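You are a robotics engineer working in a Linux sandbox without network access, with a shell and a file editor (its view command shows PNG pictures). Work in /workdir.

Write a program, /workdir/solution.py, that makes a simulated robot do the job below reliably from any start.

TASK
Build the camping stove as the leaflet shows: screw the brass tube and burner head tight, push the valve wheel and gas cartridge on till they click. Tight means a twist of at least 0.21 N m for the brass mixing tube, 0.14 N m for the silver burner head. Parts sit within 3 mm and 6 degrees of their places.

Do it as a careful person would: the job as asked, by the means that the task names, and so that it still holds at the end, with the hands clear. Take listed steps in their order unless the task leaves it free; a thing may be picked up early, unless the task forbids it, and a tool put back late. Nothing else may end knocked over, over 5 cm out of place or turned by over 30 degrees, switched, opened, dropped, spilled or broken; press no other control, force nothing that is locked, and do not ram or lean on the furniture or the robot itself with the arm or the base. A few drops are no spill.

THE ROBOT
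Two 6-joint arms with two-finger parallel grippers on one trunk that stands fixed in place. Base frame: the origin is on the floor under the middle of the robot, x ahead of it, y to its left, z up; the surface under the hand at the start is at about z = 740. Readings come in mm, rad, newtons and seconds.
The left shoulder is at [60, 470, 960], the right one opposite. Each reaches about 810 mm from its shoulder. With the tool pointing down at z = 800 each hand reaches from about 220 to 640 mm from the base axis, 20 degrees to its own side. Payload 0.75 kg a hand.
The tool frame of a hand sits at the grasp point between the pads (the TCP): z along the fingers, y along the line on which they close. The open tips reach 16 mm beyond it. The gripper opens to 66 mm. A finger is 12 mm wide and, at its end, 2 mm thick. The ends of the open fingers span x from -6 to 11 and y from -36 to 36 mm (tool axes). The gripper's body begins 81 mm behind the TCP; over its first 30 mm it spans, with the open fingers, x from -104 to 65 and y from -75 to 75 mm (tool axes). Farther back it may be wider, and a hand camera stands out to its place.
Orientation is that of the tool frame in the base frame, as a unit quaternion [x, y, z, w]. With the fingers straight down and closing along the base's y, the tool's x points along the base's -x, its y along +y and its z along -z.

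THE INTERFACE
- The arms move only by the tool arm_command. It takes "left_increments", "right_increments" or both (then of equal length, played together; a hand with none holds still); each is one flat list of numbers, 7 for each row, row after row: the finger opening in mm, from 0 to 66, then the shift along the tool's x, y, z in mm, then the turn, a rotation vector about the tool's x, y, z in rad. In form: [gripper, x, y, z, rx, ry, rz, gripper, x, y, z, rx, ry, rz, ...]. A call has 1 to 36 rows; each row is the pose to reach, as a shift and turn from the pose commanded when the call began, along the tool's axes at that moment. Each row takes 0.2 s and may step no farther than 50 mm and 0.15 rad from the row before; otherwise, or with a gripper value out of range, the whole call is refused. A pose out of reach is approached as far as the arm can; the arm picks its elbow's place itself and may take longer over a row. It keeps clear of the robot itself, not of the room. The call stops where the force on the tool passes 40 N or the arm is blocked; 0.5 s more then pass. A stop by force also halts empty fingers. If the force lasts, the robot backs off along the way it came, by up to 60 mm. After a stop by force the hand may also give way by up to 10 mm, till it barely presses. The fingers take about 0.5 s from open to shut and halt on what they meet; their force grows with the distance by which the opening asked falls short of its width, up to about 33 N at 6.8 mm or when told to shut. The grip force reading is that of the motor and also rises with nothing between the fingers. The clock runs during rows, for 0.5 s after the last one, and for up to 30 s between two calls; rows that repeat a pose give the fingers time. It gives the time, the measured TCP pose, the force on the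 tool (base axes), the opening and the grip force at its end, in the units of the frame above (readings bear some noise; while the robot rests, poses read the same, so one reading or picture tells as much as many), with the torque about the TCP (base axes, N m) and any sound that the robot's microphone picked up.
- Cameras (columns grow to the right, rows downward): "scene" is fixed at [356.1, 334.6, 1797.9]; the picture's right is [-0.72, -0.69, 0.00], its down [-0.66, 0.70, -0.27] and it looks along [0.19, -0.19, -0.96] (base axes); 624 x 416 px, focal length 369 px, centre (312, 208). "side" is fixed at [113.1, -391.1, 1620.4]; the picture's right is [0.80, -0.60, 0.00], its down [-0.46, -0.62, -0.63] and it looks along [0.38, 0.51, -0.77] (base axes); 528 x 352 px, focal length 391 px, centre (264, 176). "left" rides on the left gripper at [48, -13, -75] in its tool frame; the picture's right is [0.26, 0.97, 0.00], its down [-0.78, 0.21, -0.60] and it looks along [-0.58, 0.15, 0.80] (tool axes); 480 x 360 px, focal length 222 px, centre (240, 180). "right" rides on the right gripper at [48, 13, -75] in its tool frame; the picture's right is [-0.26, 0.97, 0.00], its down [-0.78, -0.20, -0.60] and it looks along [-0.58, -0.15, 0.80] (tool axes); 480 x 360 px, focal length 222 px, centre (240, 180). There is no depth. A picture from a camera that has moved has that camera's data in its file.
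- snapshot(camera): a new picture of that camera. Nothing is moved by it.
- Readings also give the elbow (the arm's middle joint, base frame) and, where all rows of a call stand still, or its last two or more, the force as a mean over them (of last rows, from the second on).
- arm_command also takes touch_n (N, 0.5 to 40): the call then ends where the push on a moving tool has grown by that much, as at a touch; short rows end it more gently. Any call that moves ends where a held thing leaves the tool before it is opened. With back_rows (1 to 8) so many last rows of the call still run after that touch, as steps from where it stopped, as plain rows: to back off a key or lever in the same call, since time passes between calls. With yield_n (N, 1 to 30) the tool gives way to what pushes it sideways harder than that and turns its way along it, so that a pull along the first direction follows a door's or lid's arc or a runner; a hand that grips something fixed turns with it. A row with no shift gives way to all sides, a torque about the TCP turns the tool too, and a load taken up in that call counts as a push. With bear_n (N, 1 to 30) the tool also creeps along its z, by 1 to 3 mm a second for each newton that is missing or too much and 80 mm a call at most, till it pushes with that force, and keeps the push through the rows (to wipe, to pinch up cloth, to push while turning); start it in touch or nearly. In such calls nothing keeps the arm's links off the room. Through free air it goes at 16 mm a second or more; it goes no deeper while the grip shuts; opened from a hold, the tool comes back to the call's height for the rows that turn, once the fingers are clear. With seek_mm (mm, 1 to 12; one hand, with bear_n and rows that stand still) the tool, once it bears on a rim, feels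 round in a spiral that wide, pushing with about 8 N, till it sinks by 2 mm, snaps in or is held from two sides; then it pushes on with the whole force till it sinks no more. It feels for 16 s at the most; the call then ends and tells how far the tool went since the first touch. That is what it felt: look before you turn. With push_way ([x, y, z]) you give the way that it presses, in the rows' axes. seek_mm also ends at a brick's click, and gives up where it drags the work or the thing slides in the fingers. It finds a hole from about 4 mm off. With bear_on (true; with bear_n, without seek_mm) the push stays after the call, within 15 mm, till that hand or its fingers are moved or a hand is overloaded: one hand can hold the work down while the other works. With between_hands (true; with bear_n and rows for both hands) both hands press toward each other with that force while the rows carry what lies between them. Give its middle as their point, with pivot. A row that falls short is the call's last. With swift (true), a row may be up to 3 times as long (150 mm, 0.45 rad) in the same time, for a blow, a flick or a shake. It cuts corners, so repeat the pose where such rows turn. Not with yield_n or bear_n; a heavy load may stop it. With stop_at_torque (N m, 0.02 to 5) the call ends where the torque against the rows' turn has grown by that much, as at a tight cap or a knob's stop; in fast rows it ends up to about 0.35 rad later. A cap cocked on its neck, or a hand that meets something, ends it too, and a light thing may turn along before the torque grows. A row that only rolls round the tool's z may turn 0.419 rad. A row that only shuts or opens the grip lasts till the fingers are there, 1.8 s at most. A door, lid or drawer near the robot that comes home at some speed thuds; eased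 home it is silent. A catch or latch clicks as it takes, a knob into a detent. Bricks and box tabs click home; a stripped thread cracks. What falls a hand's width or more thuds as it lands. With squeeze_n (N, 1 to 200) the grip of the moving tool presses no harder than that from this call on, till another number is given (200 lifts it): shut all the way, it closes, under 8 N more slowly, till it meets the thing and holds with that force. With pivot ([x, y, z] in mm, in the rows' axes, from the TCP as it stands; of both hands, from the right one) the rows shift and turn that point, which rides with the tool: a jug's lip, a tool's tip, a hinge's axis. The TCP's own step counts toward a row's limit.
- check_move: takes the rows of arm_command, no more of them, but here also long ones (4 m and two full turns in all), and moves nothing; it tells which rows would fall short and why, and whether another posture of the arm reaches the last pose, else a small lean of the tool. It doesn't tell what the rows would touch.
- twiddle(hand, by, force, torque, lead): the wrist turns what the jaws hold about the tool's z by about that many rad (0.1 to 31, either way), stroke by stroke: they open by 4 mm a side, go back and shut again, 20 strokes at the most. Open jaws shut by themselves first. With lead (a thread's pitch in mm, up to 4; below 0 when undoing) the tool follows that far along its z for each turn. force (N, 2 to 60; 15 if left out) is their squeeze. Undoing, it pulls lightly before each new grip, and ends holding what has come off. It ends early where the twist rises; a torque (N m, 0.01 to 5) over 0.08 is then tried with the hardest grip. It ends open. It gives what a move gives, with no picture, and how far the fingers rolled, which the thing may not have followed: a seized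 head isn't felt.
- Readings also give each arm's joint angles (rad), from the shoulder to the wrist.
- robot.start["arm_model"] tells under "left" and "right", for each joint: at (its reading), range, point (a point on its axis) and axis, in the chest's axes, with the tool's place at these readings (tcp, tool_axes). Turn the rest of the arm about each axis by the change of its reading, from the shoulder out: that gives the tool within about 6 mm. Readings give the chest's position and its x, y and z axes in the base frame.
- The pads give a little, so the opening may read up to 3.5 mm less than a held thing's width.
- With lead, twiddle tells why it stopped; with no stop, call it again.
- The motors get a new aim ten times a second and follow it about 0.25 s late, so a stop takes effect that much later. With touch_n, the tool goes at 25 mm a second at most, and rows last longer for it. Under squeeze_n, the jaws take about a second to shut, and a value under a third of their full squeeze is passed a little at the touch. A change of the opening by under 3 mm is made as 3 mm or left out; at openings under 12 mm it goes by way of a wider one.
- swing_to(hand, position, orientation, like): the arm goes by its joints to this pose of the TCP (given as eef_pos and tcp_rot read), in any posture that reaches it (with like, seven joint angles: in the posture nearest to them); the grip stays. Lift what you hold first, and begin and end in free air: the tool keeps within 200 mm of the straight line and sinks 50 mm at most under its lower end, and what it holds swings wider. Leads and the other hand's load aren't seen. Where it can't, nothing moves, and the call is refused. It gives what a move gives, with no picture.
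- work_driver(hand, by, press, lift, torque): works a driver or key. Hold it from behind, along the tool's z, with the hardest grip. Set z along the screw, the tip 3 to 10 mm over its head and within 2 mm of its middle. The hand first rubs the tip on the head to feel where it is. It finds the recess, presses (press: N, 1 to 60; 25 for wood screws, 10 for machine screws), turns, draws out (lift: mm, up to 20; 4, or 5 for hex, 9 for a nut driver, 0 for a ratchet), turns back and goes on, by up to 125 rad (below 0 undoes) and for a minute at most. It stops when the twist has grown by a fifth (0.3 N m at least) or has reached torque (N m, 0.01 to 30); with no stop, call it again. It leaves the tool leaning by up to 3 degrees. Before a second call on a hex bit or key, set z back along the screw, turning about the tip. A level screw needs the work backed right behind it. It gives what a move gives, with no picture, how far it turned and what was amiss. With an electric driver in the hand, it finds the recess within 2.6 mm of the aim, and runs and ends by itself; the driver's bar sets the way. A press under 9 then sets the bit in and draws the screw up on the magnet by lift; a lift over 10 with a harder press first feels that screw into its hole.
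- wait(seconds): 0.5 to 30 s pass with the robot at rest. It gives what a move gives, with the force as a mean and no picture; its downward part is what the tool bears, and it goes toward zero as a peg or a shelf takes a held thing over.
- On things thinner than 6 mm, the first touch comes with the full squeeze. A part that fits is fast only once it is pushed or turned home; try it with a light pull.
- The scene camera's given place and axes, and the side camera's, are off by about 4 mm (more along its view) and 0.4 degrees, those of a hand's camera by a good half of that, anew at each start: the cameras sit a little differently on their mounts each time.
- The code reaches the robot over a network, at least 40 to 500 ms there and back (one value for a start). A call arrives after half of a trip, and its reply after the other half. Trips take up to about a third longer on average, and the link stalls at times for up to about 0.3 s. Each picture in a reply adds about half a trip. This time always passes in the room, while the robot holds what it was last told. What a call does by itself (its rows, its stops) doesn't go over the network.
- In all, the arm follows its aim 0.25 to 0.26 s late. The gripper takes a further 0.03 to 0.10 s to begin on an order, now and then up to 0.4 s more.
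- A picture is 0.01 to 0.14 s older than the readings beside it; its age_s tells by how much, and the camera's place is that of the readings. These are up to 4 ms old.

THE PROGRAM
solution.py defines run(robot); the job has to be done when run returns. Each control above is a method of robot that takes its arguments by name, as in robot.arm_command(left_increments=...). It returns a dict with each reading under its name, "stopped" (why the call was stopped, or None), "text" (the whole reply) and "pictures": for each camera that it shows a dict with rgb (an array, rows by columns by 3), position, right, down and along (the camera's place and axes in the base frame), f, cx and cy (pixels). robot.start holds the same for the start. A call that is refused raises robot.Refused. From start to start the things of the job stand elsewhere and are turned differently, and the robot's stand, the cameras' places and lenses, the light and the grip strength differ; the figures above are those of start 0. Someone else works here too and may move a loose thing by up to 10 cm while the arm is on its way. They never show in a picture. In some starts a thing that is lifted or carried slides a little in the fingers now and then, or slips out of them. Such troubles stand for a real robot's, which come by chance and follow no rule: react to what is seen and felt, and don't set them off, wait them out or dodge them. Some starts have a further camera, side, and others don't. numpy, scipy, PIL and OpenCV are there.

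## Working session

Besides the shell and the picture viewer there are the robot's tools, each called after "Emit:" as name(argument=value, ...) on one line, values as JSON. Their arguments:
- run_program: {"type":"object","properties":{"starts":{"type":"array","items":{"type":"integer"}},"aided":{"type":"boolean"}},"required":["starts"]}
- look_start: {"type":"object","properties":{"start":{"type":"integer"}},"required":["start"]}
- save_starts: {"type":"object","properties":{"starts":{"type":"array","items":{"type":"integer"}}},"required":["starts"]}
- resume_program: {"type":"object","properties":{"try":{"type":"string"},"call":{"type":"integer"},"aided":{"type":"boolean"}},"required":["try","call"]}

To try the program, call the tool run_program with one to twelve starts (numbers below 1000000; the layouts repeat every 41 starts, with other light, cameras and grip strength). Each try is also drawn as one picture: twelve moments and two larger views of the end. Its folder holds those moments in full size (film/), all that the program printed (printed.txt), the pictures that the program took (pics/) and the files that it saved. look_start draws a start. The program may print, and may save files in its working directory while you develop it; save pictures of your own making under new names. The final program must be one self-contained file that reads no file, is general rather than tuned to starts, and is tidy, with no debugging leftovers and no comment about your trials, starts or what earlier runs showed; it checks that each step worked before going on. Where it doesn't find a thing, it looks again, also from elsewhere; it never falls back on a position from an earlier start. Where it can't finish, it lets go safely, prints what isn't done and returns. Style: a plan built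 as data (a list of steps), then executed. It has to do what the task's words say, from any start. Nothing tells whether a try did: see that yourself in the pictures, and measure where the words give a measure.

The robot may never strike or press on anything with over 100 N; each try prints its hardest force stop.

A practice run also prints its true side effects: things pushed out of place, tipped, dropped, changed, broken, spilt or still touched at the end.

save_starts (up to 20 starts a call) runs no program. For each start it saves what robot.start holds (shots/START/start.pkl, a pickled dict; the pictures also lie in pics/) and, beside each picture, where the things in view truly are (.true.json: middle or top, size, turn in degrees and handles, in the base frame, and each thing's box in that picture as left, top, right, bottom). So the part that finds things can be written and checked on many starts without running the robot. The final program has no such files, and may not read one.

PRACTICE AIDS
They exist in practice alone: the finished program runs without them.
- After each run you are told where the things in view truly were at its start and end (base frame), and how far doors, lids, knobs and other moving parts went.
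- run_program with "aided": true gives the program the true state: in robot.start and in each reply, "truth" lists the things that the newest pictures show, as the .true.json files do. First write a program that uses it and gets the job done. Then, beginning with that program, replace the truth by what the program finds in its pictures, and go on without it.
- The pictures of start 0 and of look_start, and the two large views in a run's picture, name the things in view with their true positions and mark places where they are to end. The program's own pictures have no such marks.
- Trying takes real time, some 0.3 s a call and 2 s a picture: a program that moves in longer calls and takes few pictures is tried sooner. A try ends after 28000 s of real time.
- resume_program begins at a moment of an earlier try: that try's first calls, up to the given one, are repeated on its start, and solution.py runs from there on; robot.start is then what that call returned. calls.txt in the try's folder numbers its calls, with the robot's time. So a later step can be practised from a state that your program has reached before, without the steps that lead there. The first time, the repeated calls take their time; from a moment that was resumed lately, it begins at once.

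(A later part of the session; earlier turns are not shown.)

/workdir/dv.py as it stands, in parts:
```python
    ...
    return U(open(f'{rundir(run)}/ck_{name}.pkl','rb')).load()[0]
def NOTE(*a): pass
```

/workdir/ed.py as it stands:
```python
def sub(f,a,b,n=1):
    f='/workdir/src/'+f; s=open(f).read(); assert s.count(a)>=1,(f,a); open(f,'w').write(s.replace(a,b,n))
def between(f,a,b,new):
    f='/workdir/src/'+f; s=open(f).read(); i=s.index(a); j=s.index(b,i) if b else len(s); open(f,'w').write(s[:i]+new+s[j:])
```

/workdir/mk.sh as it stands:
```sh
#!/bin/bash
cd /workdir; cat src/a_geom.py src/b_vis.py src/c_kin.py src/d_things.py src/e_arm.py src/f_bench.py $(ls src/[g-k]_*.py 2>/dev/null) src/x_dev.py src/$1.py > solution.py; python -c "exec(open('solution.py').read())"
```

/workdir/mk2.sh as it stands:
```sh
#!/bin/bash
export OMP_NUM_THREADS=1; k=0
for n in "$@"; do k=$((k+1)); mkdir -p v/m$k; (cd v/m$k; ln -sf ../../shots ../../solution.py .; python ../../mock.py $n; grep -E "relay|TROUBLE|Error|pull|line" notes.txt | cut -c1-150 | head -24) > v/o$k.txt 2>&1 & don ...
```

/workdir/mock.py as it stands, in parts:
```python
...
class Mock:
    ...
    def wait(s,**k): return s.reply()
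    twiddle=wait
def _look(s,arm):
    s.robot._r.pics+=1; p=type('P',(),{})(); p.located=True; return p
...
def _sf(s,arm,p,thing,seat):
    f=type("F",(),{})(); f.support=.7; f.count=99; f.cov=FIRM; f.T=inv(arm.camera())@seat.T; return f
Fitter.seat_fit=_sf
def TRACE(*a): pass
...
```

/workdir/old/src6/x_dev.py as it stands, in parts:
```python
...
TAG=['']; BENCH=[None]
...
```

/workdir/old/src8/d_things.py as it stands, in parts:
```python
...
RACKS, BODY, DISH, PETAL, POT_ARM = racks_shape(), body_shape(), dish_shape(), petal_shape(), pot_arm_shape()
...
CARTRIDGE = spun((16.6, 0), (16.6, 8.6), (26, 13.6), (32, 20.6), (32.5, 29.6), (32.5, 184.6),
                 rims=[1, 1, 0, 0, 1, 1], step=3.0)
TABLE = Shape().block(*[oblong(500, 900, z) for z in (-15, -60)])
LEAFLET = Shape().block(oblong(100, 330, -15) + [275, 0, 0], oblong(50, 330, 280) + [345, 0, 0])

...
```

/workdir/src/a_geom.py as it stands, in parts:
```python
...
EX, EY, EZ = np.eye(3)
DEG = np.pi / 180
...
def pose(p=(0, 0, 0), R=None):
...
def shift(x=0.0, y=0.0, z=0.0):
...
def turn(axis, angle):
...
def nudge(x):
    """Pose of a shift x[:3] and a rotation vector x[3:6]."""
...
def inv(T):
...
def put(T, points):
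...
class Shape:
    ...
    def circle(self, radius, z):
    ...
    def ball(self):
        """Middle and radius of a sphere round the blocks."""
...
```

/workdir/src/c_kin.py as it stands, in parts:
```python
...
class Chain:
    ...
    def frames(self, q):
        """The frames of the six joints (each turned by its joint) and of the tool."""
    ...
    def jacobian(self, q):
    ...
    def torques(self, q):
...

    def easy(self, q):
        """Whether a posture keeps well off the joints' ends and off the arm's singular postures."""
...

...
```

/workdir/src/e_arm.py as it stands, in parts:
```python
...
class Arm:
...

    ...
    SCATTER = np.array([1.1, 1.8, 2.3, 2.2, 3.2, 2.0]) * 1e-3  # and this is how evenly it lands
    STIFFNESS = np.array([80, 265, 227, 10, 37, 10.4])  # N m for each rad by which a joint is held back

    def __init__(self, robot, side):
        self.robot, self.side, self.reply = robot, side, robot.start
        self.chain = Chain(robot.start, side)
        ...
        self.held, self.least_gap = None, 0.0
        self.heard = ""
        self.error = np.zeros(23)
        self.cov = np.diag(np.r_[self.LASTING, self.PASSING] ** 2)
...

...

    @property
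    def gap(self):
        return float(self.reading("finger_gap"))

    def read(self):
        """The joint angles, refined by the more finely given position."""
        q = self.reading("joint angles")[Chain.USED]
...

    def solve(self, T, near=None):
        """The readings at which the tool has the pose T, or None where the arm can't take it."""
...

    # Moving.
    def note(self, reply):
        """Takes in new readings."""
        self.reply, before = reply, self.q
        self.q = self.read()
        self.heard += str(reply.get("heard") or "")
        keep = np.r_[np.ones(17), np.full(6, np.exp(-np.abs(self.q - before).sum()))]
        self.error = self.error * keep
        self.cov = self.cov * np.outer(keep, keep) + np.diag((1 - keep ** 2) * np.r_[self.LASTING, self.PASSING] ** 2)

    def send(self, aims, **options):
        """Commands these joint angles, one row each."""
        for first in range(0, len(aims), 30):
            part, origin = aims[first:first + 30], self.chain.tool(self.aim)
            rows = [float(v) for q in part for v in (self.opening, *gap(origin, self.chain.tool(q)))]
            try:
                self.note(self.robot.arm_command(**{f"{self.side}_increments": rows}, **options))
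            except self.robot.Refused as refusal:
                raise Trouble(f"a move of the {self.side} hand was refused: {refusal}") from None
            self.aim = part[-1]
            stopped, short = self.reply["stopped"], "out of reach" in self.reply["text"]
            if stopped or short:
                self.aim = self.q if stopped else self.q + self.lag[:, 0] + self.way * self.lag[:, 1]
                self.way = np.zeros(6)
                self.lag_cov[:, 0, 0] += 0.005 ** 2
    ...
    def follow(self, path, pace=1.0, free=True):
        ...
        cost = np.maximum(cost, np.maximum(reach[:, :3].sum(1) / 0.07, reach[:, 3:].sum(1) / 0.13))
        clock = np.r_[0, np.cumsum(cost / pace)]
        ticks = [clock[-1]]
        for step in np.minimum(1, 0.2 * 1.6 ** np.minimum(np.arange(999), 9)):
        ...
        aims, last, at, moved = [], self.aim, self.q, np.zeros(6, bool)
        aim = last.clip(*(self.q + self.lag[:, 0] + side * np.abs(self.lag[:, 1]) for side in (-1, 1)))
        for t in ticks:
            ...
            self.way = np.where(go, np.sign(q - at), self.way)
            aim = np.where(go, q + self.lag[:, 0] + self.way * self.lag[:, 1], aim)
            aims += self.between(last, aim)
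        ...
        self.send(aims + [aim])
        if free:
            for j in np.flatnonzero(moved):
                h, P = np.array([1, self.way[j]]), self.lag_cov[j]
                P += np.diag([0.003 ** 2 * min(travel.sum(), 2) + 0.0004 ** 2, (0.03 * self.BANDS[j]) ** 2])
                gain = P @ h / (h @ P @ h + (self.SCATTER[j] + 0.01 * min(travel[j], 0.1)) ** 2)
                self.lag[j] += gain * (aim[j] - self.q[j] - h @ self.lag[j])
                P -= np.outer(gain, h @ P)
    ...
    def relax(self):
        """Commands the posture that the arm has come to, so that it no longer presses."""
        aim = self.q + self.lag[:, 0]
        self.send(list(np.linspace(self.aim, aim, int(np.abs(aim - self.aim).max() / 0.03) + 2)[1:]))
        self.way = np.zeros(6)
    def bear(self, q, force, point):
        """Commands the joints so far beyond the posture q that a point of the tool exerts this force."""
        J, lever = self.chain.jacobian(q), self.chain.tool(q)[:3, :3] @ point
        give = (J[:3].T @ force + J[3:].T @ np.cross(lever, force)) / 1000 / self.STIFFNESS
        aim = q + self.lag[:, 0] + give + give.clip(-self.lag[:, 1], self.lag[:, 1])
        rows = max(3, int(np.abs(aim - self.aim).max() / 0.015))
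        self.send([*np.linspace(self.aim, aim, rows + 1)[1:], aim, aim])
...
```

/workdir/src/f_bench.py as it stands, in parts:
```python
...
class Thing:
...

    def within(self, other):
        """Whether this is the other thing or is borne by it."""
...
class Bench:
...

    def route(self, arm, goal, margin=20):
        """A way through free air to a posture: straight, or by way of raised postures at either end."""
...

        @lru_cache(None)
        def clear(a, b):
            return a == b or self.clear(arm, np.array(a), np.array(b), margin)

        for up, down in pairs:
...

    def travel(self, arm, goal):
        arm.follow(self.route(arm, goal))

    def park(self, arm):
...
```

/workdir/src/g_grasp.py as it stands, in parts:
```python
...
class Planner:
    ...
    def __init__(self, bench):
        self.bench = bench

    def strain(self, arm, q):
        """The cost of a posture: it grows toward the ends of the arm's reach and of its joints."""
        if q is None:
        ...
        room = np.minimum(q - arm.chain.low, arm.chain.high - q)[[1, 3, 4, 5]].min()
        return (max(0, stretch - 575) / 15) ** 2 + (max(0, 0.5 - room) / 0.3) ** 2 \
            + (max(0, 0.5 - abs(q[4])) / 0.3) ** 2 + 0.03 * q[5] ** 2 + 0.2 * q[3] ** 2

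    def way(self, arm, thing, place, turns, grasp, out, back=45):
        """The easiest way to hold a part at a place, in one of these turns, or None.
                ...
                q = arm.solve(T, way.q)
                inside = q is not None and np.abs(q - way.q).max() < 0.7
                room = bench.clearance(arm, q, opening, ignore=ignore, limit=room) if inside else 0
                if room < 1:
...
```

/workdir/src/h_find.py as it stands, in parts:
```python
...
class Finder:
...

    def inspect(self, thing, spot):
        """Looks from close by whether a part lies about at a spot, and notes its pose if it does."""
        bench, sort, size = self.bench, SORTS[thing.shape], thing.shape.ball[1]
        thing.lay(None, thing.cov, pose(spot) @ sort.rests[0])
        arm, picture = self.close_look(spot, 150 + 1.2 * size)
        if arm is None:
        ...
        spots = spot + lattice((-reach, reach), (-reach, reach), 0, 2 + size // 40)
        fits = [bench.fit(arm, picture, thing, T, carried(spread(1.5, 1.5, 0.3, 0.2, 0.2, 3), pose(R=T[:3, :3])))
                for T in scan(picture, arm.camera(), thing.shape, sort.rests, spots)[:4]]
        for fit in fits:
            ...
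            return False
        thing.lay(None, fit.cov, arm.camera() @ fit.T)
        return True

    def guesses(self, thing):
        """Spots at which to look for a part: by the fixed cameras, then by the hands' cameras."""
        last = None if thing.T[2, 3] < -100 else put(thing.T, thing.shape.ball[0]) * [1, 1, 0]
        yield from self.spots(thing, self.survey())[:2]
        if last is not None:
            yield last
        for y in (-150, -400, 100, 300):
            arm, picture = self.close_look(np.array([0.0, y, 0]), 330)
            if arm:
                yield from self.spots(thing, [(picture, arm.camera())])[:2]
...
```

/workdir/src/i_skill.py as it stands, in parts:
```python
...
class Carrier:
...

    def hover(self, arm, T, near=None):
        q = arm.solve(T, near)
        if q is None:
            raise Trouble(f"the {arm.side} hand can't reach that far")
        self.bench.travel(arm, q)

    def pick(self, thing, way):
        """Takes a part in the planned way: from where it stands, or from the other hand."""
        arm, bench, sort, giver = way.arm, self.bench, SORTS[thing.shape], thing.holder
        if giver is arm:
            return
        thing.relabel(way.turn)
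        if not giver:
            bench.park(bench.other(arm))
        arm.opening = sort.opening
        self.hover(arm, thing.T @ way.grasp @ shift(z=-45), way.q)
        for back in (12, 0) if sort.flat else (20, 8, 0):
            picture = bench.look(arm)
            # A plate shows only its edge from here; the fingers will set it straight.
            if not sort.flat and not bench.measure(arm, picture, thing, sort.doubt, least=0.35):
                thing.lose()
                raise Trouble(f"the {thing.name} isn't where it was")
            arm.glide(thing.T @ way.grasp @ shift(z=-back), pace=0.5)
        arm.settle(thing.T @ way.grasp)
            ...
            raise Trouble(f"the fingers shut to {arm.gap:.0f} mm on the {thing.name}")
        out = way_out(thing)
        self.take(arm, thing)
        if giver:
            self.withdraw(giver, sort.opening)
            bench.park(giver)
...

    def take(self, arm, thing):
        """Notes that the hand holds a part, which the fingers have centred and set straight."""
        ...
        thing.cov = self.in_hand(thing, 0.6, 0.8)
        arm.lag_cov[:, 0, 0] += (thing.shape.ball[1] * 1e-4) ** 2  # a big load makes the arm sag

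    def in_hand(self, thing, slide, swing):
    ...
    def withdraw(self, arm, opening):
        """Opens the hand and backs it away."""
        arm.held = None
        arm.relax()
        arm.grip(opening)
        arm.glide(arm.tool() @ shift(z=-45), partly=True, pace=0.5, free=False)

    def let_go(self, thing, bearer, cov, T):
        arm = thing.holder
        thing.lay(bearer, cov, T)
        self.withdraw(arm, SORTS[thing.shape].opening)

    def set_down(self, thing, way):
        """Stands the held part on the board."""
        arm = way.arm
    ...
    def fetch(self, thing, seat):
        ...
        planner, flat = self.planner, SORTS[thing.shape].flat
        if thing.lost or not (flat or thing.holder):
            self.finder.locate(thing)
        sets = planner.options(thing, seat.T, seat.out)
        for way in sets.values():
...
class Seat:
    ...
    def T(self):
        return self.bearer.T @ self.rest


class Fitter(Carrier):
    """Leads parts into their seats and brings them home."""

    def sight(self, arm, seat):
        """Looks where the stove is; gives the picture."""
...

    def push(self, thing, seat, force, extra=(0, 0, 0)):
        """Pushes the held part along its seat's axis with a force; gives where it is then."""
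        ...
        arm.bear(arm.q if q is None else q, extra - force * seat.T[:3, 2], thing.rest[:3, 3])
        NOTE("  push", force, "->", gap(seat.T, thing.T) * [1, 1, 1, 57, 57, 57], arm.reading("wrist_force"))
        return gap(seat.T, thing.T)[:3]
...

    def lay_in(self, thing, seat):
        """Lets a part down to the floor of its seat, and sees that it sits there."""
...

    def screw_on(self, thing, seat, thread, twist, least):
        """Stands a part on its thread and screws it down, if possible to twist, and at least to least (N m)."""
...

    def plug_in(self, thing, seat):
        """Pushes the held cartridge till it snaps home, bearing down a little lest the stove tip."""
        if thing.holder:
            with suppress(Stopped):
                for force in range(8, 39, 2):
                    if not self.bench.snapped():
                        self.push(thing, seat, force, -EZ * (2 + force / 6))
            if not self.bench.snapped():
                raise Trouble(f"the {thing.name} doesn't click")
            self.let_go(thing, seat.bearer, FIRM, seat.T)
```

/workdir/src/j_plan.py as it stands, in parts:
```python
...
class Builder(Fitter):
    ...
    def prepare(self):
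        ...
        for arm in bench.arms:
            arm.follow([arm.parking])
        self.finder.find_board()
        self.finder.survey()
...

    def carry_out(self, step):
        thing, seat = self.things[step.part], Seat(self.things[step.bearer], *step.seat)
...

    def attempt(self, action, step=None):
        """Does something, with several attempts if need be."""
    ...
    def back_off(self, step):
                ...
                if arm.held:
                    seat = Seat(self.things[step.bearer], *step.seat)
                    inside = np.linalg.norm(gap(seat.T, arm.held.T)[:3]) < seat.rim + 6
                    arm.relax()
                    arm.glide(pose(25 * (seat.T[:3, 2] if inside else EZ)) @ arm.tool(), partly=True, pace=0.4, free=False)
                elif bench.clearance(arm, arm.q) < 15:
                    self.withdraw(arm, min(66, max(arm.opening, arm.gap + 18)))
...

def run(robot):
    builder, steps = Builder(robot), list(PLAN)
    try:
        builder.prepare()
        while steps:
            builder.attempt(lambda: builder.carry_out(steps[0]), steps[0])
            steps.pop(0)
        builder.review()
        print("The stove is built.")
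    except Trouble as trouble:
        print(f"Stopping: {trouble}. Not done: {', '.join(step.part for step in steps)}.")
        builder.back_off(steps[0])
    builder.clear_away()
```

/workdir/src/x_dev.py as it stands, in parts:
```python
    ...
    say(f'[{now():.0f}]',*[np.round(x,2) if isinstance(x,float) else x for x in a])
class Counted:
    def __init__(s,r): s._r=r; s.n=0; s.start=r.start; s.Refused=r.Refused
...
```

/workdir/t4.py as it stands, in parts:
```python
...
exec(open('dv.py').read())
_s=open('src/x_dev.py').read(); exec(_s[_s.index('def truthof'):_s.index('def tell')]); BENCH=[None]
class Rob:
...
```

```bash
cd /workdir; cat > p.py <<'E'
from ed import *
# ---- kinematics
between('c_kin.py','    def easy(self, q):','    def solve(self','''    def elbow_room(self, q):
        """How far the wrist keeps from the robot's trunk (mm)."""
        x, y, z = self.frames(q)[4][:3, 3] - self.shoulder
        return min(np.hypot(x, y) - 200, max(x - 120, z - 80))

    def easy(self, q):
        """Whether a posture keeps well off the joints' ends, the trunk and the arm's singular postures."""
        inside = (q > self.low + 0.06).all() and (q < self.high - 0.06).all()
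        return inside and q[4] > 0.12 and q[2] > 0.4 and self.elbow_room(q) > 0

''')
sub('d_things.py','''                 rims=[1, 1, 0, 0, 1, 1], step=3.0)
''','''                 rims=[1, 1, 0, 0, 1, 1], step=3.0)
CARTRIDGE.circle(32.5, 39.2).circle(32.5, 150.2).circle(32.5, 165.6).circle(32.5, 180.3)  # the label's bands
''')
sub('d_things.py','''

@lru_cache(None)
def finger_shape''','''WEIGHTS = {DISH: 1.0, CARTRIDGE: 3.2}  # N; the other parts are light


@lru_cache(None)
def finger_shape''')
# ---- arm
sub('e_arm.py','''held back

''','''held back
    SAG = 0.0024  # rad for each N m of the arm's own weight

''')
sub('e_arm.py','''        self.heard = ""
        self.error''','''        self.heard, self.haste = "", 1.0
        self.error''')
sub('e_arm.py','''    # Moving.
''','''    # Moving.
    def give(self, q, force, point):
        """By how much the joints give way when a point of the tool exerts a force."""
        J, lever = self.chain.jacobian(q), self.chain.tool(q)[:3, :3] @ point
        return (J[:3].T @ force + J[3:].T @ np.cross(lever, force)) / 1000 / self.STIFFNESS

    def holding(self, q):
        """The command that would hold the arm and its load in a posture, if it had no friction."""
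        aim = q + self.lag[:, 0] - self.SAG * np.r_[0, self.chain.torques(q), 0, 0, 0]
        if self.held:
            aim += self.give(q, WEIGHTS.get(self.held.shape, 0) * EZ, put(self.held.rest, self.held.shape.ball[0]))
        return aim

    def begin(self):
        """Goes to the parking posture, and has it commanded outright, so that all later steps count from it."""
        self.follow([self.parking])
        T = self.chain.tool(self.parking)
        with suppress(self.robot.Refused):
            self.note(self.robot.swing_to(hand=self.side, position=T[:3, 3].tolist(),
                                          orientation=Rotation.from_matrix(T[:3, :3]).as_quat().tolist(),
                                          like=np.insert(self.parking, 2, 0).tolist()))
            self.aim, self.lag[:, 0] = self.parking, 0

''')
sub('e_arm.py','''                self.aim = self.q if stopped else self.q + self.lag[:, 0] + self.way * self.lag[:, 1]
''','''                self.aim = self.q if stopped else self.holding(self.q) + self.way * self.lag[:, 1]
                self.haste = max(0.25, self.haste * (0.6 if "force" in str(stopped) else 1))
''')
sub('e_arm.py','''        clock = np.r_[0, np.cumsum(cost / pace)]
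''','''        # In a stretched arm, friction reads as a great force, and more so at speed.
        limit = self.haste * np.clip([(602 - self.chain.stretch(T)) / 55 for T in poses[1:]], 0.25, 1)
        clock = np.r_[0, np.cumsum(cost / np.minimum(pace, limit))]
''')
sub('e_arm.py','''(self.q + self.lag[:, 0] + side''','''(self.holding(self.q) + side''')
sub('e_arm.py','''aim = np.where(go, q + self.lag[:, 0] + self.way''','''aim = np.where(go, self.holding(q) + self.way''')
sub('e_arm.py','''        if free:
''','''        if free:
            miss = aim - self.holding(self.q) - self.way * self.lag[:, 1]
''')
sub('e_arm.py','''gain * (aim[j] - self.q[j] - h @ self.lag[j])''','''gain * miss[j]''')
sub('e_arm.py','0.003 ** 2 * min(travel','0.002 ** 2 * min(travel')
sub('e_arm.py','''        aim = self.q + self.lag[:, 0]
''','''        aim = self.holding(self.q)
''')
between('e_arm.py','''        J, lever = self.chain.jacobian(q), self.chain.tool(q)[:3, :3] @ point
        give =''','''        rows = max(3''','''        give = self.give(q, force, point)
        aim = self.holding(q) + give + give.clip(-self.lag[:, 1], self.lag[:, 1])
''')
sub('f_bench.py','''        arm.follow(self.route(arm, goal))
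''','''        stops = [arm.q, *self.route(arm, goal)]
        arm.follow([q for a, b in zip(stops, stops[1:]) for q in np.linspace(a, b, 9)[1:]])
''')
# ---- planner
sub('g_grasp.py','''        self.bench = bench

''','''        self.bench = bench
        self.awkward = []  # (arm, posture) that couldn't be got to

''')
between('g_grasp.py','''        return (max(0, stretch - 575)''','''    def way(self''','''        failures = sum(hand is arm and np.abs(q - bad).max() < 0.3 for hand, bad in self.awkward)
        return (max(0, stretch - 575) / 15) ** 2 + (max(0, 0.5 - room) / 0.3) ** 2 + (max(0, 0.5 - abs(q[4])) / 0.3) ** 2 \\
            + (max(0, 90 - arm.chain.elbow_room(q)) / 35) ** 2 + 0.03 * q[5] ** 2 + 0.2 * q[3] ** 2 + 2 * failures

''')
sub('g_grasp.py','''np.abs(q - way.q).max() < 0.7
''','''np.abs(q - way.q).max() < 0.7 and arm.chain.elbow_room(q) > 20
''')
# ---- finder
sub('h_find.py','''        thing.lay(None, thing.cov, pose(spot) @ sort.rests[0])
''','''        before = [] if thing.lost else [thing.T]
        thing.lay(None, thing.cov, pose(spot) @ sort.rests[0])
''')
sub('h_find.py','''scan(picture, arm.camera(), thing.shape, sort.rests, spots)[:4]]''','''scan(picture, arm.camera(), thing.shape, sort.rests, spots)[:4] + before]''')
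sub('h_find.py','''carried(spread(1.5, 1.5, 0.3, 0.2, 0.2, 3), pose(R=T[:3, :3])))''','''sort.doubt + carried(spread(1, 1, 0.2, 0, 0, 3), pose(R=T[:3, :3])))''')
between('h_find.py','''        thing.lay(None, fit.cov, arm.camera() @ fit.T)
        return True''','''        for y in (-150''','''        thing.lay(None, fit.cov, arm.camera() @ fit.T)
        # What was off the middle of the view is looked at once more.
        return not again or np.linalg.norm(thing.spot - spot) < 25 or self.inspect(thing, thing.spot, False)

    def guesses(self, thing):
        """Spots at which to look for a part: by the fixed cameras, then by the hands' cameras."""
        last = [thing.spot] if thing.T[2, 3] > -100 else []
        spots = self.spots(thing, self.survey())
        # The cartridge's colours don't tell its middle well.
        yield from last if thing.shape is CARTRIDGE else spots[:1]
        yield from self.spots(thing, self.survey())[:2] + last
''')
sub('h_find.py','def inspect(self, thing, spot):','def inspect(self, thing, spot, again=True):')
sub('f_bench.py','''    def within(self, other):''','''    @property
    def spot(self):
        """The point of the board under the thing's middle."""
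        return put(self.T, self.shape.ball[0]) * [1, 1, 0]

    def within(self, other):''')
# ---- skills
between('i_skill.py','    def hover(self','    def pick(self','''    def hover(self, arm, T, near=None):
        """Takes a hand through free air to a pose, in a posture like near."""
        q = arm.solve(T, near)
        try:
            if q is None:
                raise Trouble(f"the {arm.side} hand can't reach that far")
            self.bench.travel(arm, q)
        except Trouble:
            self.planner.awkward += [(arm, near)] * (near is not None)
            raise

''')
between('i_skill.py','    def pick(self','''        thing.relabel(way.turn)''','''    def pick(self, thing, way):
        """Takes a part in the planned way: from where it stands, or from the other hand."""
        arm, giver, out = way.arm, thing.holder, way_out(thing)
        if giver is arm:
            return
        self.seize(thing, way)
        if giver:
            self.withdraw(giver, SORTS[thing.shape].opening)
            self.bench.park(giver)
        else:
            arm.glide(pose(out) @ arm.tool(), pace=0.4, free=False)
            NOTE("lifted", thing.T[2, 3], arm.gap)

    def seize(self, thing, way):
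        """Shuts a hand on a part."""
        arm, bench, sort, giver = way.arm, self.bench, SORTS[thing.shape], thing.holder
''')
between('i_skill.py','''        out = way_out(thing)
        self.take''','    def take(self','''        self.take(arm, thing)

''')
sub('i_skill.py','''        arm.lag_cov[:, 0, 0] += (thing.shape.ball[1] * 1e-4) ** 2  # a big load makes the arm sag
''','')
sub('i_skill.py','''        arm.grip(opening)
        arm.glide(arm.tool() @ shift(z=-45), partly=True, pace=0.5, free=False)
''','''        arm.grip(opening)
        PEEK(self, arm, "open")
        tool = arm.tool()
        if arm.gap - before < 4:  # the fingers barely clear the part
            arm.glide(tool @ shift(z=-9), partly=True, pace=0.2, free=False)
            PEEK(self, arm, "9")
            arm.glide(tool @ shift(z=-18), partly=True, pace=0.2, free=False)
            PEEK(self, arm, "18")
        arm.glide(tool @ shift(z=-45), partly=True, pace=0.5, free=False)
''')
sub('i_skill.py','''        arm.held = None
        arm.relax()
''','''        arm.held, before = None, arm.gap
        arm.relax()
''')
between('i_skill.py','    def push(self','''        NOTE("  push"''','''    def push(self, thing, seat, force):
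        """Pushes the held part along its seat's axis with a force; gives where it is then.

        A level part is pushed high up and held down, lest it prise the stove up.
        """
        arm, at, level = thing.holder, gap(seat.T, thing.T), 1 - seat.T[2, 2]
        q = arm.solve(seat.T @ shift(*at[:2] / 2, at[2] - 1) @ inv(thing.rest), arm.q)
        point = put(inv(arm.tool()), thing.T[:3, 3] + 50 * level * EZ)
        arm.bear(arm.q if q is None else q, -force * seat.T[:3, 2] - 3 * level * EZ, point)
''')
between('i_skill.py','    def lay_in(self','    def screw_on(self','''    def hold(self, thing):
        """Sees to it that a hand holds a part where it is."""
        if not thing.holder:
            ways = self.planner.options(thing, thing.T, 0 * LIFT).values()
            if not ways:
                raise Trouble(f"no hand gets at the {thing.name}")
            self.seize(thing, min(ways, key=lambda way: way.cost))
            self.bench.listen()

    def leave(self, thing, seat):
        """Lets go of a part in its seat, and sees that it stays there; if in doubt, from other sides too."""
        arm = thing.holder
        self.let_go(thing, seat.bearer, SORTS[thing.shape].doubt, seat.T)
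        found = [self.seat_fit(arm, self.sight(arm, seat), thing, seat)]
        if found[0] is None or not seat.holds(found[0], 1.5):
            found = self.look_round(arm, {thing: seat})[thing]
        if not self.judge(thing, seat, found):
            raise Trouble(f"the {thing.name} doesn't sit right")

    def seat_fit(self, arm, picture, thing, seat):
        """How far a part is off its seat by a picture, or None; a plate has the play to lean to either side."""
        pivot = shift(z=4)
        doubt = carried(spread(0.6, 0.4, 1.2, 1.5, 4, 1.0), inv(pivot))
        fits = [self.bench.fit(arm, picture, thing, seat.T @ pivot @ turn(EX, lean * DEG) @ inv(pivot), doubt)
                for lean in ((-4.5, 0, 4.5) if SORTS[thing.shape].flat else (0,))]
        fit = max(fits, key=lambda fit: fit.support)
        TRACE(thing.name, arm, fit)
        NOTE("seated", thing.name, gap(seat.T, arm.camera() @ fit.T) * [1, 1, 1, 57, 57, 57], np.sqrt(np.diag(fit.cov)[[2, 4]]) * [1, 57], fit.support)
        return gap(seat.T, arm.camera() @ fit.T) if fit.support > 0.42 and fit.count > 20 else None

    def look_round(self, arm, seats):
        """Looks at some parts in their seats from above and from two sides; gives what each view tells of each."""
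        bench, found = self.bench, {thing: [] for thing in seats}
        point = np.mean([seat.T[:3, 3] for seat in seats.values()], 0) + [0, 0, 30]
        bench.park(bench.other(arm))
        arm.opening = 66.0
        for heading, tilt in ((0.8, 0.2), (0, -0.4), (-0.8, 0.2)):
            if bench.visit(arm, point, heading, tilt, 190):
                picture = self.sight(arm, next(iter(seats.values())))
                for thing, seat in seats.items():
                    found[thing].append(self.seat_fit(arm, picture, thing, seat))
        return found

    def judge(self, thing, seat, found):
        """Notes where a part is by some views, and tells whether it sits right."""
        seen = [off for off in found if off is not None]
        if not seen:
            thing.lose()
            return False
        off = np.median(seen, 0)
        thing.lay(seat.bearer, spread(0.4, 0.4, 0.4, 1, 1, 0.5), seat.T @ nudge(off))
        NOTE("judged", thing.name, off * [1, 1, 1, 57, 57, 57], len(seen))
        return seat.holds(off, 1 if len(seen) > 1 else 1.5)

    def lay_in(self, thing, seat):
        """Lets a part down to the floor of its seat."""
        if not thing.holder:
            self.hold(thing)
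            self.toward(thing, seat, (0, 0), 2, pace=0.2, free=False)
        self.push(thing, seat, 5)
        self.leave(thing, seat)

''')
between('i_skill.py','    def plug_in(self',None,'''    def plug_in(self, thing, seat):
        """Pushes the cartridge till it snaps home, and lays it on the board."""
        self.hold(thing)
        with suppress(Stopped):
            for force in range(8, 39, 2):
                if not self.bench.snapped():
                    self.push(thing, seat, force)
        if not self.bench.snapped() and gap(seat.T, thing.T)[2] > 0.5:
            raise Trouble(f"the {thing.name} doesn't click")
        PEEK(self, thing.holder, "snapped")
        self.push(thing, seat, 3)
        PEEK(self, thing.holder, "eased")
        self.leave(thing, seat)
''')
sub('i_skill.py','''        return self.bearer.T @ self.rest

''','''        return self.bearer.T @ self.rest

    def holds(self, off, lenience):
        """Whether a part that is off its seat by this shift and turn counts as sitting right."""
        return (np.abs(off) < lenience * np.array([2.5, 2.5, 2.0, 8 * DEG, 2.7 * DEG, np.inf])).all()

''')
# ---- plan
sub('j_plan.py','            arm.follow([arm.parking])\n','            arm.begin()\n')
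between('j_plan.py','    def carry_out(self','    def attempt(self','''    def seat(self, step):
        return Seat(self.things[step.bearer], *step.seat)

    def carry_out(self, step):
        thing, seat = self.things[step.part], self.seat(step)
        NOTE("STEP", step.part)
        if thing.bearer is not seat.bearer:
            way = self.fetch(thing, seat)
            self.bench.listen()
            self.insert(thing, way, seat)
        step.finish(self, thing, seat, **step.options)

    def review(self):
        """Looks over the parts that only stand in their sockets; gives the steps that have come undone."""
        NOTE("STEP", "review")
        steps = {self.things[step.part]: step for step in PLAN if step.bearer == "dish"}
        seats = {thing: self.seat(step) for thing, step in steps.items()}
        found = self.look_round(min(self.bench.arms, key=lambda arm: arm.distance(np.zeros(3))), seats)
        return [step for thing, step in steps.items() if not self.judge(thing, seats[thing], found[thing])]

''')
sub('j_plan.py','seat = Seat(self.things[step.bearer], *step.seat)\n                    inside','seat = self.seat(step)\n                    inside')
between('j_plan.py','def run(robot)',None,'''def run(robot):
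    builder, steps = Builder(robot), list(PLAN)
    try:
        builder.prepare()
        for _ in range(3):
            if steps:
                while steps:
                    builder.attempt(lambda: builder.carry_out(steps[0]), steps[0])
                    steps.pop(0)
                steps = builder.attempt(builder.review)
    except Trouble as trouble:
        print(f"Stopping: {trouble}.")
        builder.back_off(steps[0] if steps else None)
    builder.clear_away()
    print(f"Not done: {', '.join(step.part for step in steps)}." if steps else "The stove is built.")
''')
sub('x_dev.py','class Counted:','''def PEEK(W,arm,what):
    if TAG[0]!='cartridge': return
    B=W.bench; p=B.picture(arm.side); t=B.things['cartridge']; b=B.things['body']; seat=Seat(b,*PLAN[-1].seat)
    f=B.fit(arm,p,t,cov=spread(2,3,2,3,2,.01)); g=B.fit(arm,p,b,cov=spread(1,1,2,2,1,1)); TRACE('peek',arm,f); TRACE('peekbody',arm,g)
    NOTE('peek',what,'can',gap(seat.T,arm.camera()@f.T)[:5]*[1,1,1,57,57],'body',gap(np.eye(4),arm.camera()@g.T)*[1,1,1,57,57,57],'gap',arm.gap,arm.reading('gripper_force'),'tool',arm.tool()[:3,3])
class Counted:''')
E
python p.py; grep -n "lag\[:, 0\]" src/[e-j]_*.py | cut -c1-140
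```

```text
src/e_arm.py:115:        aim = q + self.lag[:, 0] - self.SAG * np.r_[0, self.chain.torques(q), 0, 0, 0]
src/e_arm.py:128:            self.aim, self.lag[:, 0] = self.parking, 0
src/i_skill.py:359:                NOTE("   turn", angle, "h", height, "twist", twist, "lag", (arm.aim - arm.q - arm.lag[:, 0])[5] * 1e3, ga
```

```bash
cd /workdir; cat > p.py <<'E'
from ed import *
sub('i_skill.py','''            self.seize(thing, min(ways, key=lambda way: way.cost))
''','''            way = min(ways, key=lambda way: way.cost)
            self.seize(thing, way)
            thing.relabel(inv(way.turn))
''')
between('i_skill.py','''        self.hold(thing)
        with suppress(Stopped):''','''        PEEK(self, thing.holder, "snapped")''','''        again = not thing.holder
        self.hold(thing)
        with suppress(Stopped):
            for force in range(8, 39, 2):
                if self.bench.snapped() or self.push(thing, seat, force)[2] < -3.5:
                    break
        if not (again or self.bench.snapped()):
            raise Trouble(f"the {thing.name} doesn't click")
''')
sub('i_skill.py','''        pivot = shift(z=4)
        doubt = carried(spread(0.6, 0.4, 1.2, 1.5, 4, 1.0), inv(pivot))
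''','''        pivot, flat = shift(z=4), SORTS[thing.shape].flat
        doubt = carried(spread(0.6, 0.4, 1 if flat else 2.5, 1.5, 4, 1.0), inv(pivot))
''')
sub('i_skill.py','if SORTS[thing.shape].flat else (0,))]','if flat else (0,))]')
sub('i_skill.py','''    def holds(self''','''    def contains(self, thing, margin=0):
        return np.linalg.norm(gap(self.T, thing.T)[:3]) < self.rim + margin

    def holds(self''')
sub('i_skill.py','''        if thing.lost or not (flat or thing.holder):
            self.finder.locate(thing)
''','')
sub('j_plan.py','''        if thing.bearer is not seat.bearer:
''','''        if thing.lost or not (SORTS[thing.shape].flat or thing.holder or seat.contains(thing)):
            self.finder.locate(thing)
        if thing.holder or not seat.contains(thing):
''')
between('j_plan.py','''                    inside = np''','''                elif bench.clear''','''                    out = seat.T[:3, 2] if seat.contains(arm.held, 6) else EZ
                    arm.relax()
                    arm.glide(pose(25 * out) @ arm.tool(), partly=True, pace=0.4, free=False)
''')
s=open('mock.py').read()
s=s.replace("    twiddle=wait\n","    twiddle=swing_to=wait\n")
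i=s.index('def _sf'); j=s.index('Fitter.seat_fit=_sf')
s=s[:i]+"def _sf(s,arm,p,thing,seat): return np.array([0,0,0,0,.08*(TAG[0]=='review' and not hasattr(thing,'redone') and thing.name[-1] in os.environ.get('REDO','')),0])\n_h=Fitter.hold\ndef _hold(s,t):\n    if not t.holder: t.redone=1\n    _h(s,t)\nFitter.hold=_hold\nimport os\ndef PEEK(*a): pass\nArm.SAG=0; WEIGHTS.clear()\n"+s[j:]
open('mock.py','w').write(s)
E
python p.py; ./mk.sh e14; export REDO=123456; time ./mk2.sh 8 10
```

```text
Trying again: there is no free way for the right hand.
Trying again: the cartridge doesn't click.
Trying again: the cartridge doesn't click.
The stove is built.
start 8 calls 494 pics 142 robot s 1355 cpu 93
[192] pull 3.0 42.75 [ 1.77  0.58  0.    0.    0.   -0.2 ] [-0.09  0.03  0.01 -0.01  0.    0.02] [-0.6  0.3 -0.4]
[194] pull -0.19 35.38 [-9.19 -3.13  0.    0.    0.    1.05] [16.87 -6.81  3.58  0.36  1.78 -1.24] [-0.6  0.3 -0.4]
[195] pull -0.52 30.27 [-14.32  -4.96   0.     0.     0.     1.64] [25.83 -7.26  2.03 -0.23  0.23 -1.73] [-0.6  0.3 -0.4]
[197] pull -0.39 25.79 [-18.81  -6.6    0.     0.     0.     2.16] [32.99 -9.66  1.83 -0.29  0.07 -2.23] [-0.6  0.3 -0.4]
[198] pull -0.36 21.09 [-23.48  -8.37   0.     0.     0.     2.7 ] [ 40.35 -12.54   1.84  -0.27   0.13  -2.77] [-0.6  0.3 -0.4]
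[200] pull -0.34 16.38 [-28.17 -10.19   0.     0.     0.     3.24] [ 47.75 -15.44   1.8   -0.27   0.14  -3.32] [-0.6  0.3 -0.4]
[201] pull -0.33 11.66 [-32.84 -12.06   0.     0.     0.     3.79] [ 55.13 -18.4    1.76  -0.27   0.14  -3.87] [-0.6  0.3 -0.4]
[203] pull -0.31 6.94 [-37.49 -13.97   0.     0.     0.     4.33] [ 62.48 -21.44   1.73  -0.27   0.14  -4.41] [-0.6  0.3 -0.4]
[204] pull -0.3 2.22 [-42.12 -15.93   0.     0.     0.     4.88] [ 69.8  -24.54   1.69  -0.27   0.14  -4.96] [-0.6  0.3 -0.4]
[206] pull -0.28 0.52 [-43.79 -16.64   0.     0.     0.     5.07] [ 72.43 -25.67   1.68  -0.27   0.14  -5.16] [-0.6  0.3 -0.4]
[573] relay 6.35 direct inf
[648] relay 2.44 direct inf
[648] TROUBLE there is no free way for the right hand
[653] relay 2.44 direct inf
[730] relay 2.9 direct inf
[1015] TROUBLE the cartridge doesn't click
[1026] TROUBLE the cartridge doesn't click
Trying again: there is no free way for the right hand.
The stove is built.
start 10 calls 447 pics 132 robot s 1289 cpu 86
[573] relay 5.35 direct inf
[647] relay 2.51 direct inf
[647] TROUBLE there is no free way for the right hand
[652] relay 2.51 direct inf
[728] relay 2.89 direct 3.16
real	1m33.504s
user	2m55.921s
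sys	0m0.183s
```

```bash
cd /workdir; grep -E "STEP|relay|direct|TROUBLE|pick" v/m2/notes.txt | cut -c1-90 | sed -n 11,40p; cat > t22.py <<'E'
"""route feasibility of planned postures: python t22.py x,y ..."""
exec(open('t19.py').read().split("if __name__")[0])
def tryroute(B,arm,q,tag):
    t0=time.time()
    try: w=B.route(arm,q); arm.q=q; return '' if time.time()-t0<3 else f'[{tag} slow]'
    except Trouble: arm.q=q; return f'[NOWAY {tag} q{q} room {arm.chain.elbow_room(q):.0f} clr {B.clearance(arm,q):.0f}]'
for a in sys.argv[1:]:
    B,P,T=setup(*eval(a)); out=[]
    for st in PLAN:
        t=T[st.part]; S=Seat(T[st.bearer],*st.seat); s=''
        if SORTS[t.shape].flat or t.shape is CARTRIDGE:
            takes=P.takes(t); sets=P.options(t,S.T,S.out)
            for w in sets.values(): w.cost+=2.5*(SORTS[t.shape].flat and blind(w.grasp))
            c,first,w=P.direct(takes,sets); ws=None
            if takes and sets and SORTS[t.shape].flat and c>3+sum(min(w.cost for w in ws.values()) for ws in(takes,sets)):
                r,f,m=P.meeting(t,takes,sets)
                if r+1<c: ws=m; c=r; first=f; w=[w for w in sets.values() if w.arm is ws[1].arm and w.grasp is ws[1].grasp][0]
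            if not w: out.append('--'); t.lay(S.bearer,FIRM,S.T); continue
            s=(d(first)+'>' if ws or t.shape is CARTRIDGE else '')+d(w)+f':{c:.1f}'
            arm=first.arm; B.other(arm).q=B.other(arm).parking; arm.opening=SORTS[t.shape].opening
            s+=tryroute(B,arm,arm.solve(first.T@first.grasp@shift(z=-45),first.q),'pick')
            arm.q=arm.solve(pose(way_out(t))@first.T@first.grasp,first.q); t.bearer,t.rest,arm.held=arm,inv(first.grasp),t; arm.opening=SORTS[t.shape].width
            if ws:
                s+=tryroute(B,arm,ws[0].q,'give'); o=ws[1].arm; o.opening=SORTS[t.shape].opening; q=o.solve(ws[1].T@ws[1].grasp@shift(z=-45),ws[1].q)
                s+=tryroute(B,o,q,'take') if q is not None else '[take None]'
                o.q=ws[1].q; arm.held=None; t.bearer,t.rest,o.held=o,inv(ws[1].grasp),t; q=arm.solve(arm.tool()@shift(z=-45),arm.q); arm.q=arm.q if q is None else q
                s+=tryroute(B,arm,arm.parking,'park'); arm=o; arm.opening=SORTS[t.shape].width
            q=arm.solve(pose(S.lift)@S.T@shift(z=S.rim+16)@w.turn@w.grasp,w.q)
            s+=tryroute(B,arm,q,'set') if q is not None else '[set None]'
            arm.held=None; arm.q=arm.solve(w.T@w.grasp@shift(z=-45),w.q); out.append(s)
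        t.lay(S.bearer,FIRM,S.T)
    print(a,*out,flush=True)
E
export OMP_NUM_THREADS=1; (python t22.py 558,150 558,200 508,150 508,100 458,50 508,0 558,100 458,0 > v/o1.txt 2>&1 & python t22.py 458,200 408,150 458,150 408,100 408,50 408,0 458,100 558,50 > v/o2.txt 2>&1; wait); cat v/o1.txt v/o2.txt
```

```text
[473] direct 0.17 stretch 554.37 tilt 0.0
[482] pick right wheel gap 23.8 off [ 0.02 -0.23  0.01  0.02  0.    0.03]
[501] STEP pot arm 1
[501] direct 1.01 stretch 561.44 tilt 30.0
[523] pick left pot arm 1 gap 1.8 off [ 0.04  0.04  0.02 -0.    0.01 -0.  ]
[543] STEP pot arm 2
[543] direct 0.4 stretch 565.32 tilt 10.0
[553] pick left pot arm 2 gap 1.8 off [-0.03  0.01 -0.03 -0.   -0.   -0.  ]
[573] STEP pot arm 3
[573] relay 5.35 direct inf
[587] pick left pot arm 3 gap 1.8 off [-0.02  0.02 -0.01 -0.01  0.   -0.  ]
[612] pick right pot arm 3 gap 1.8 off [ 0.04  0.04  0.03 -0.    0.   -0.01]
[622] direct 1.81 stretch 406.0 tilt 70.0
[647] STEP petal 1
[647] relay 2.51 direct inf
[647] TROUBLE there is no free way for the right hand
[652] STEP petal 1
[652] relay 2.51 direct inf
[676] pick left petal 1 gap 0.8 off [-0.11 -0.09  0.03  0.   -0.02  0.01]
[702] pick right petal 1 gap 0.8 off [ 0.05 -0.    0.02  0.    0.    0.03]
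[715] direct 0.05 stretch 474.32 tilt 30.0
[728] STEP petal 2
[728] relay 2.89 direct 3.16
[728] direct 3.16 stretch 581.16 tilt 30.0
[749] pick left petal 2 gap 0.8 off [ 0.06  0.06  0.04 -0.    0.01  0.  ]
[783] STEP petal 3
[783] direct 0.08 stretch 521.39 tilt 10.0
[796] pick left petal 3 gap 0.8 off [-0.05  0.02 -0.   -0.01 -0.    0.  ]
[812] STEP petal 4
[812] direct 0.11 stretch 500.32 tilt 0.0
558,150 l20/543:0.3 l0/546:0.2 l10/553:0.2 l30/431>r52/560:4.1 l20/576:0.6[set slow] l20/461:0.1 l20/445:0.1 l43/585:4.7 l20/525:0.1 r33/573B>r25/516B:4.8
<string>:17: RuntimeWarning: invalid value encountered in arccos
558,200 l10/551:0.1 lnan/521:0.1 l0/531:0.1 l10/469>r71/571:7.1 l20/539:0.1[set slow] l20/428:0.1 l20/418:0.1 l34/588:3.6 l17/543:0.1 r41/586B>r36/524B:7.0[set slow]
508,150 l10/540:0.1 l0/506:0.2 l0/525:0.1 l40/366B>r43/552:2.9 l20/545:0.2[set slow] l20/427:0.1 l20/406:0.1 l26/581:1.3 l17/517:0.0 r25/572B>r25/491B:2.4
508,100 l20/538:0.3 l0/536:0.2 l0/561:0.2 l50/383B>r34/544:2.7 l26/556:0.9[set slow] l20/465:0.1 l17/445:0.1 l34/581:2.5 l17/540:0.0 r18/578B>r18/489B:1.4
458,50 l20/557:0.4 l10/532:0.2 l10/573:0.4 l50/401B>r34/509:2.6 l26/569:1.1[set slow] l20/480:0.1 l17/465:0.1 l43/584:3.9 l20/528:0.1 r18/531B>r18/447B:0.4
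508,0 l30/581:1.8 l20/553:0.5 l30/284>r70/385:6.4 l50/460B>r34/477:2.4 l50/426B>r34/552:2.9 l20/547:0.2 l17/515:0.1 l52/586:4.5 l20/563:0.3 r10/552B>r10/457B:0.5
558,100 l20/574:0.7 l10/550:0.2 l10/589:1.7 l40/436B>r43/549:2.7 l26/584:1.9[set slow] l20/496:0.1 l20/475:0.1 l52/584:4.8 l20/547:0.2 r33/557B>r25/497B:3.6
458,0 l30/561:1.0 l10/565:0.4 l30/272>r70/406:5.3 l50/439B>r34/474:2.5 l34/581:3.2[set slow] l20/521:0.1 l17/500:0.1 l52/582:5.1 l20/558:0.3 r10/532B>r10/448B:0.2
458,200 l0/532:0.0 l0/468:0.1 l0/474:0.1 l26/574:0.8 l17/513:0.0[set slow] l20/370:0.1 l20/364:0.1 l26/559:0.6 l17/496:0.0 r31/573B>r31/500B:2.6[set slow]
408,150 l0/523:0.0 l10/433:0.2 l10/464:0.1 l26/579:1.1 l17/522:0.0[set slow] l20/372:0.1 l20/354:0.1 l20/555:0.2 l17/471:0.0 r18/541B>r18/477B:0.5
458,150 l10/525:0.1 l0/494:0.1 l0/506:0.1 l40/354B>r43/557:3.3 l20/517:0.1[set slow] l20/404:0.1 l20/392:0.1 l26/579:1.1 l17/515:0.0 r31/558B>r31/480B:1.5[set slow]
408,100 l0/557:0.1 l0/487:0.2 l10/504:0.1 l50/331B>r34/514:2.7 l20/531:0.1[set slow] l20/412:0.1 l17/396:0.1 l26/560:0.8 l17/496:0.0 r18/512B>r18/440B:0.2
408,50 l10/559:0.2 l0/522:0.2 l0/548:0.1 l50/370B>r34/475:2.7 l20/575:0.6[set slow] l20/453:0.1 l17/431:0.1 l26/576:2.0 l17/524:0.0 r10/513B>r10/442B:0.1
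408,0 l20/564:1.1 l10/531:0.2 l10/588:1.7 l50/411B>r34/438:2.7 l34/571:2.2[set slow] l20/497:0.1 l17/468:0.1 l43/569:2.5 l20/520:0.1 r10/487B>r10/408B:0.1
458,100 l10/557:0.2 l0/524:0.2 l0/541:0.1 l50/366B>r34/545:2.8 l20/557:0.3[set slow] l20/441:0.1 l20/423:0.1 l34/581:2.7 l17/538:0.0 r18/555B>r18/477B:0.7
558,50 l30/575:1.2 l20/559:0.8 l30/287>r70/454:5.0 l40/469B>r43/516:2.6 l34/593:4.9[set slow] l20/534:0.1 l17/514:0.1 l61/586:6.6 l20/573:0.5 r25/569B>r25/472B:2.4[set slow]
```

```bash
cd /workdir; cat > p.py <<'E'
from ed import *
between('f_bench.py','    def route(self','    def travel(self','''    def detours(self, arm, q):
        """Postures by way of which a hand may leave or reach the posture q; the nearest first."""
        T = arm.tool(q)
        near = [arm.solve(S, q) for far in (50, 100) for S in (T @ shift(z=-far), shift(z=far) @ T)]
        near += [q + [0, -k * share, k * (share - 1), 0, k, 0] for k in (0.12, 0.3, 0.5) for share in (1, 1.6)]
        return sorted((p for p in near if p is not None), key=lambda p: np.abs(p - q).sum())

    def route(self, arm, goal, margin=20):
        """A way through free air to a posture: straight, or with a detour at either end."""
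        rng, ends = np.random.default_rng(2), []
        for q in (arm.q, goal):
            near = self.detours(arm, q)
            near += [near[rng.integers(len(near))] + rng.normal(0, [0.1, 0.15, 0.2, 0.2, 0.3, 0.2]) for _ in range(25)]
            ends.append([tuple(q)] + [tuple(p) for p in near if arm.chain.easy(p)])

        @lru_cache(None)
        def clear(a, b):
            return a == b or self.clear(arm, np.array(a), np.array(b), margin)

        for i, j in sorted(np.ndindex(*map(len, ends)), key=sum)[:300]:
            up, down = ends[0][i], ends[1][j]
            if clear(ends[0][0], up) and clear(down, ends[1][0]) and clear(up, down):
                NOTE("route", i, j) if i + j > 8 else None
                return np.array(list(dict.fromkeys([ends[0][0], up, down, ends[1][0]])))
        raise Trouble(f"there is no free way for the {arm.side} hand")

''')
sub('f_bench.py','stops = [arm.q, *self.route(arm, goal)]','stops = self.route(arm, goal)')
s=open('t22.py').read().replace("return '' if","return ('' if len(RT)==0 else str(RT.pop())) if").replace("def tryroute","RT=[]\ndef NOTE(*a):\n    if a[0]=='route': RT.append(a[1:])\ndef tryroute"); open('t22.py','w').write(s)
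E
python p.py; ./mk.sh e14; export OMP_NUM_THREADS=1; (python t22.py 558,150 558,200 508,150 458,0 > v/o1.txt 2>&1 & python t22.py 458,200 408,0 508,0 558,50 > v/o2.txt 2>&1; wait); cat v/o1.txt v/o2.txt; sed -i 's/relay|TROUBLE|Error|pull|line/route|TROUBLE|Error|line/' mk2.sh; REDO=123456 ./mk2.sh 8 10
```

```text
558,150 l20/543:0.3 l0/546:0.2 l10/553:0.2 l30/431>r52/560:4.1 l20/576:0.6[set slow] l20/461:0.1(11, 2) l20/445:0.1 l43/585:4.7 l20/525:0.1 r33/573B>r25/516B:4.8
<string>:17: RuntimeWarning: invalid value encountered in arccos
558,200 l10/551:0.1 lnan/521:0.1 l0/531:0.1 l10/469>r71/571:7.1 l20/539:0.1[set slow] l20/428:0.1(5, 6) l20/418:0.1 l34/588:3.6 l17/543:0.1 r41/586B>r36/524B:7.0
508,150 l10/540:0.1 l0/506:0.2 l0/525:0.1 l40/366B>r43/552:2.9 l20/545:0.2[set slow] l20/427:0.1(5, 6) l20/406:0.1 l26/581:1.3 l17/517:0.0 r25/572B>r25/491B:2.4
458,0 l30/561:1.0 l10/565:0.4 l30/272>r70/406:5.3 l50/439B>r34/474:2.5 l34/581:3.2[set slow] l20/521:0.1(0, 19) l17/500:0.1 l52/582:5.1 l20/558:0.3 r10/532B>r10/448B:0.2
458,200 l0/532:0.0 l0/468:0.1 l0/474:0.1 l26/574:0.8[set slow] l17/513:0.0[set slow] l20/370:0.1(5, 6) l20/364:0.1 l26/559:0.6 l17/496:0.0 r31/573B>r31/500B:2.6
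408,0 l20/564:1.1 l10/531:0.2 l10/588:1.7 l50/411B>r34/438:2.7 l34/571:2.2 l20/497:0.1 l17/468:0.1 l43/569:2.5 l20/520:0.1 r10/487B>r10/408B:0.1
508,0 l30/581:1.8 l20/553:0.5 l30/284>r70/385:6.4 l50/460B>r34/477:2.4 l50/426B>r34/552:2.9 l20/547:0.2 l17/515:0.1 l52/586:4.5 l20/563:0.3 r10/552B>r10/457B:0.5
558,50 l30/575:1.2 l20/559:0.8 l30/287>r70/454:5.0 l40/469B>r43/516:2.6 l34/593:4.9[set slow] l20/534:0.1(0, 17) l17/514:0.1 l61/586:6.6[set slow] l20/573:0.5 r25/569B>r25/472B:2.4
Trying again: the cartridge doesn't click.
Trying again: the cartridge doesn't click.
The stove is built.
start 8 calls 493 pics 142 robot s 1354 cpu 90
[1015] TROUBLE the cartridge doesn't click
[1025] TROUBLE the cartridge doesn't click
Trying again: there is no free way for the right hand.
The stove is built.
start 10 calls 462 pics 133 robot s 1306 cpu 89
[670] TROUBLE there is no free way for the right hand
[774] route 0 19
```

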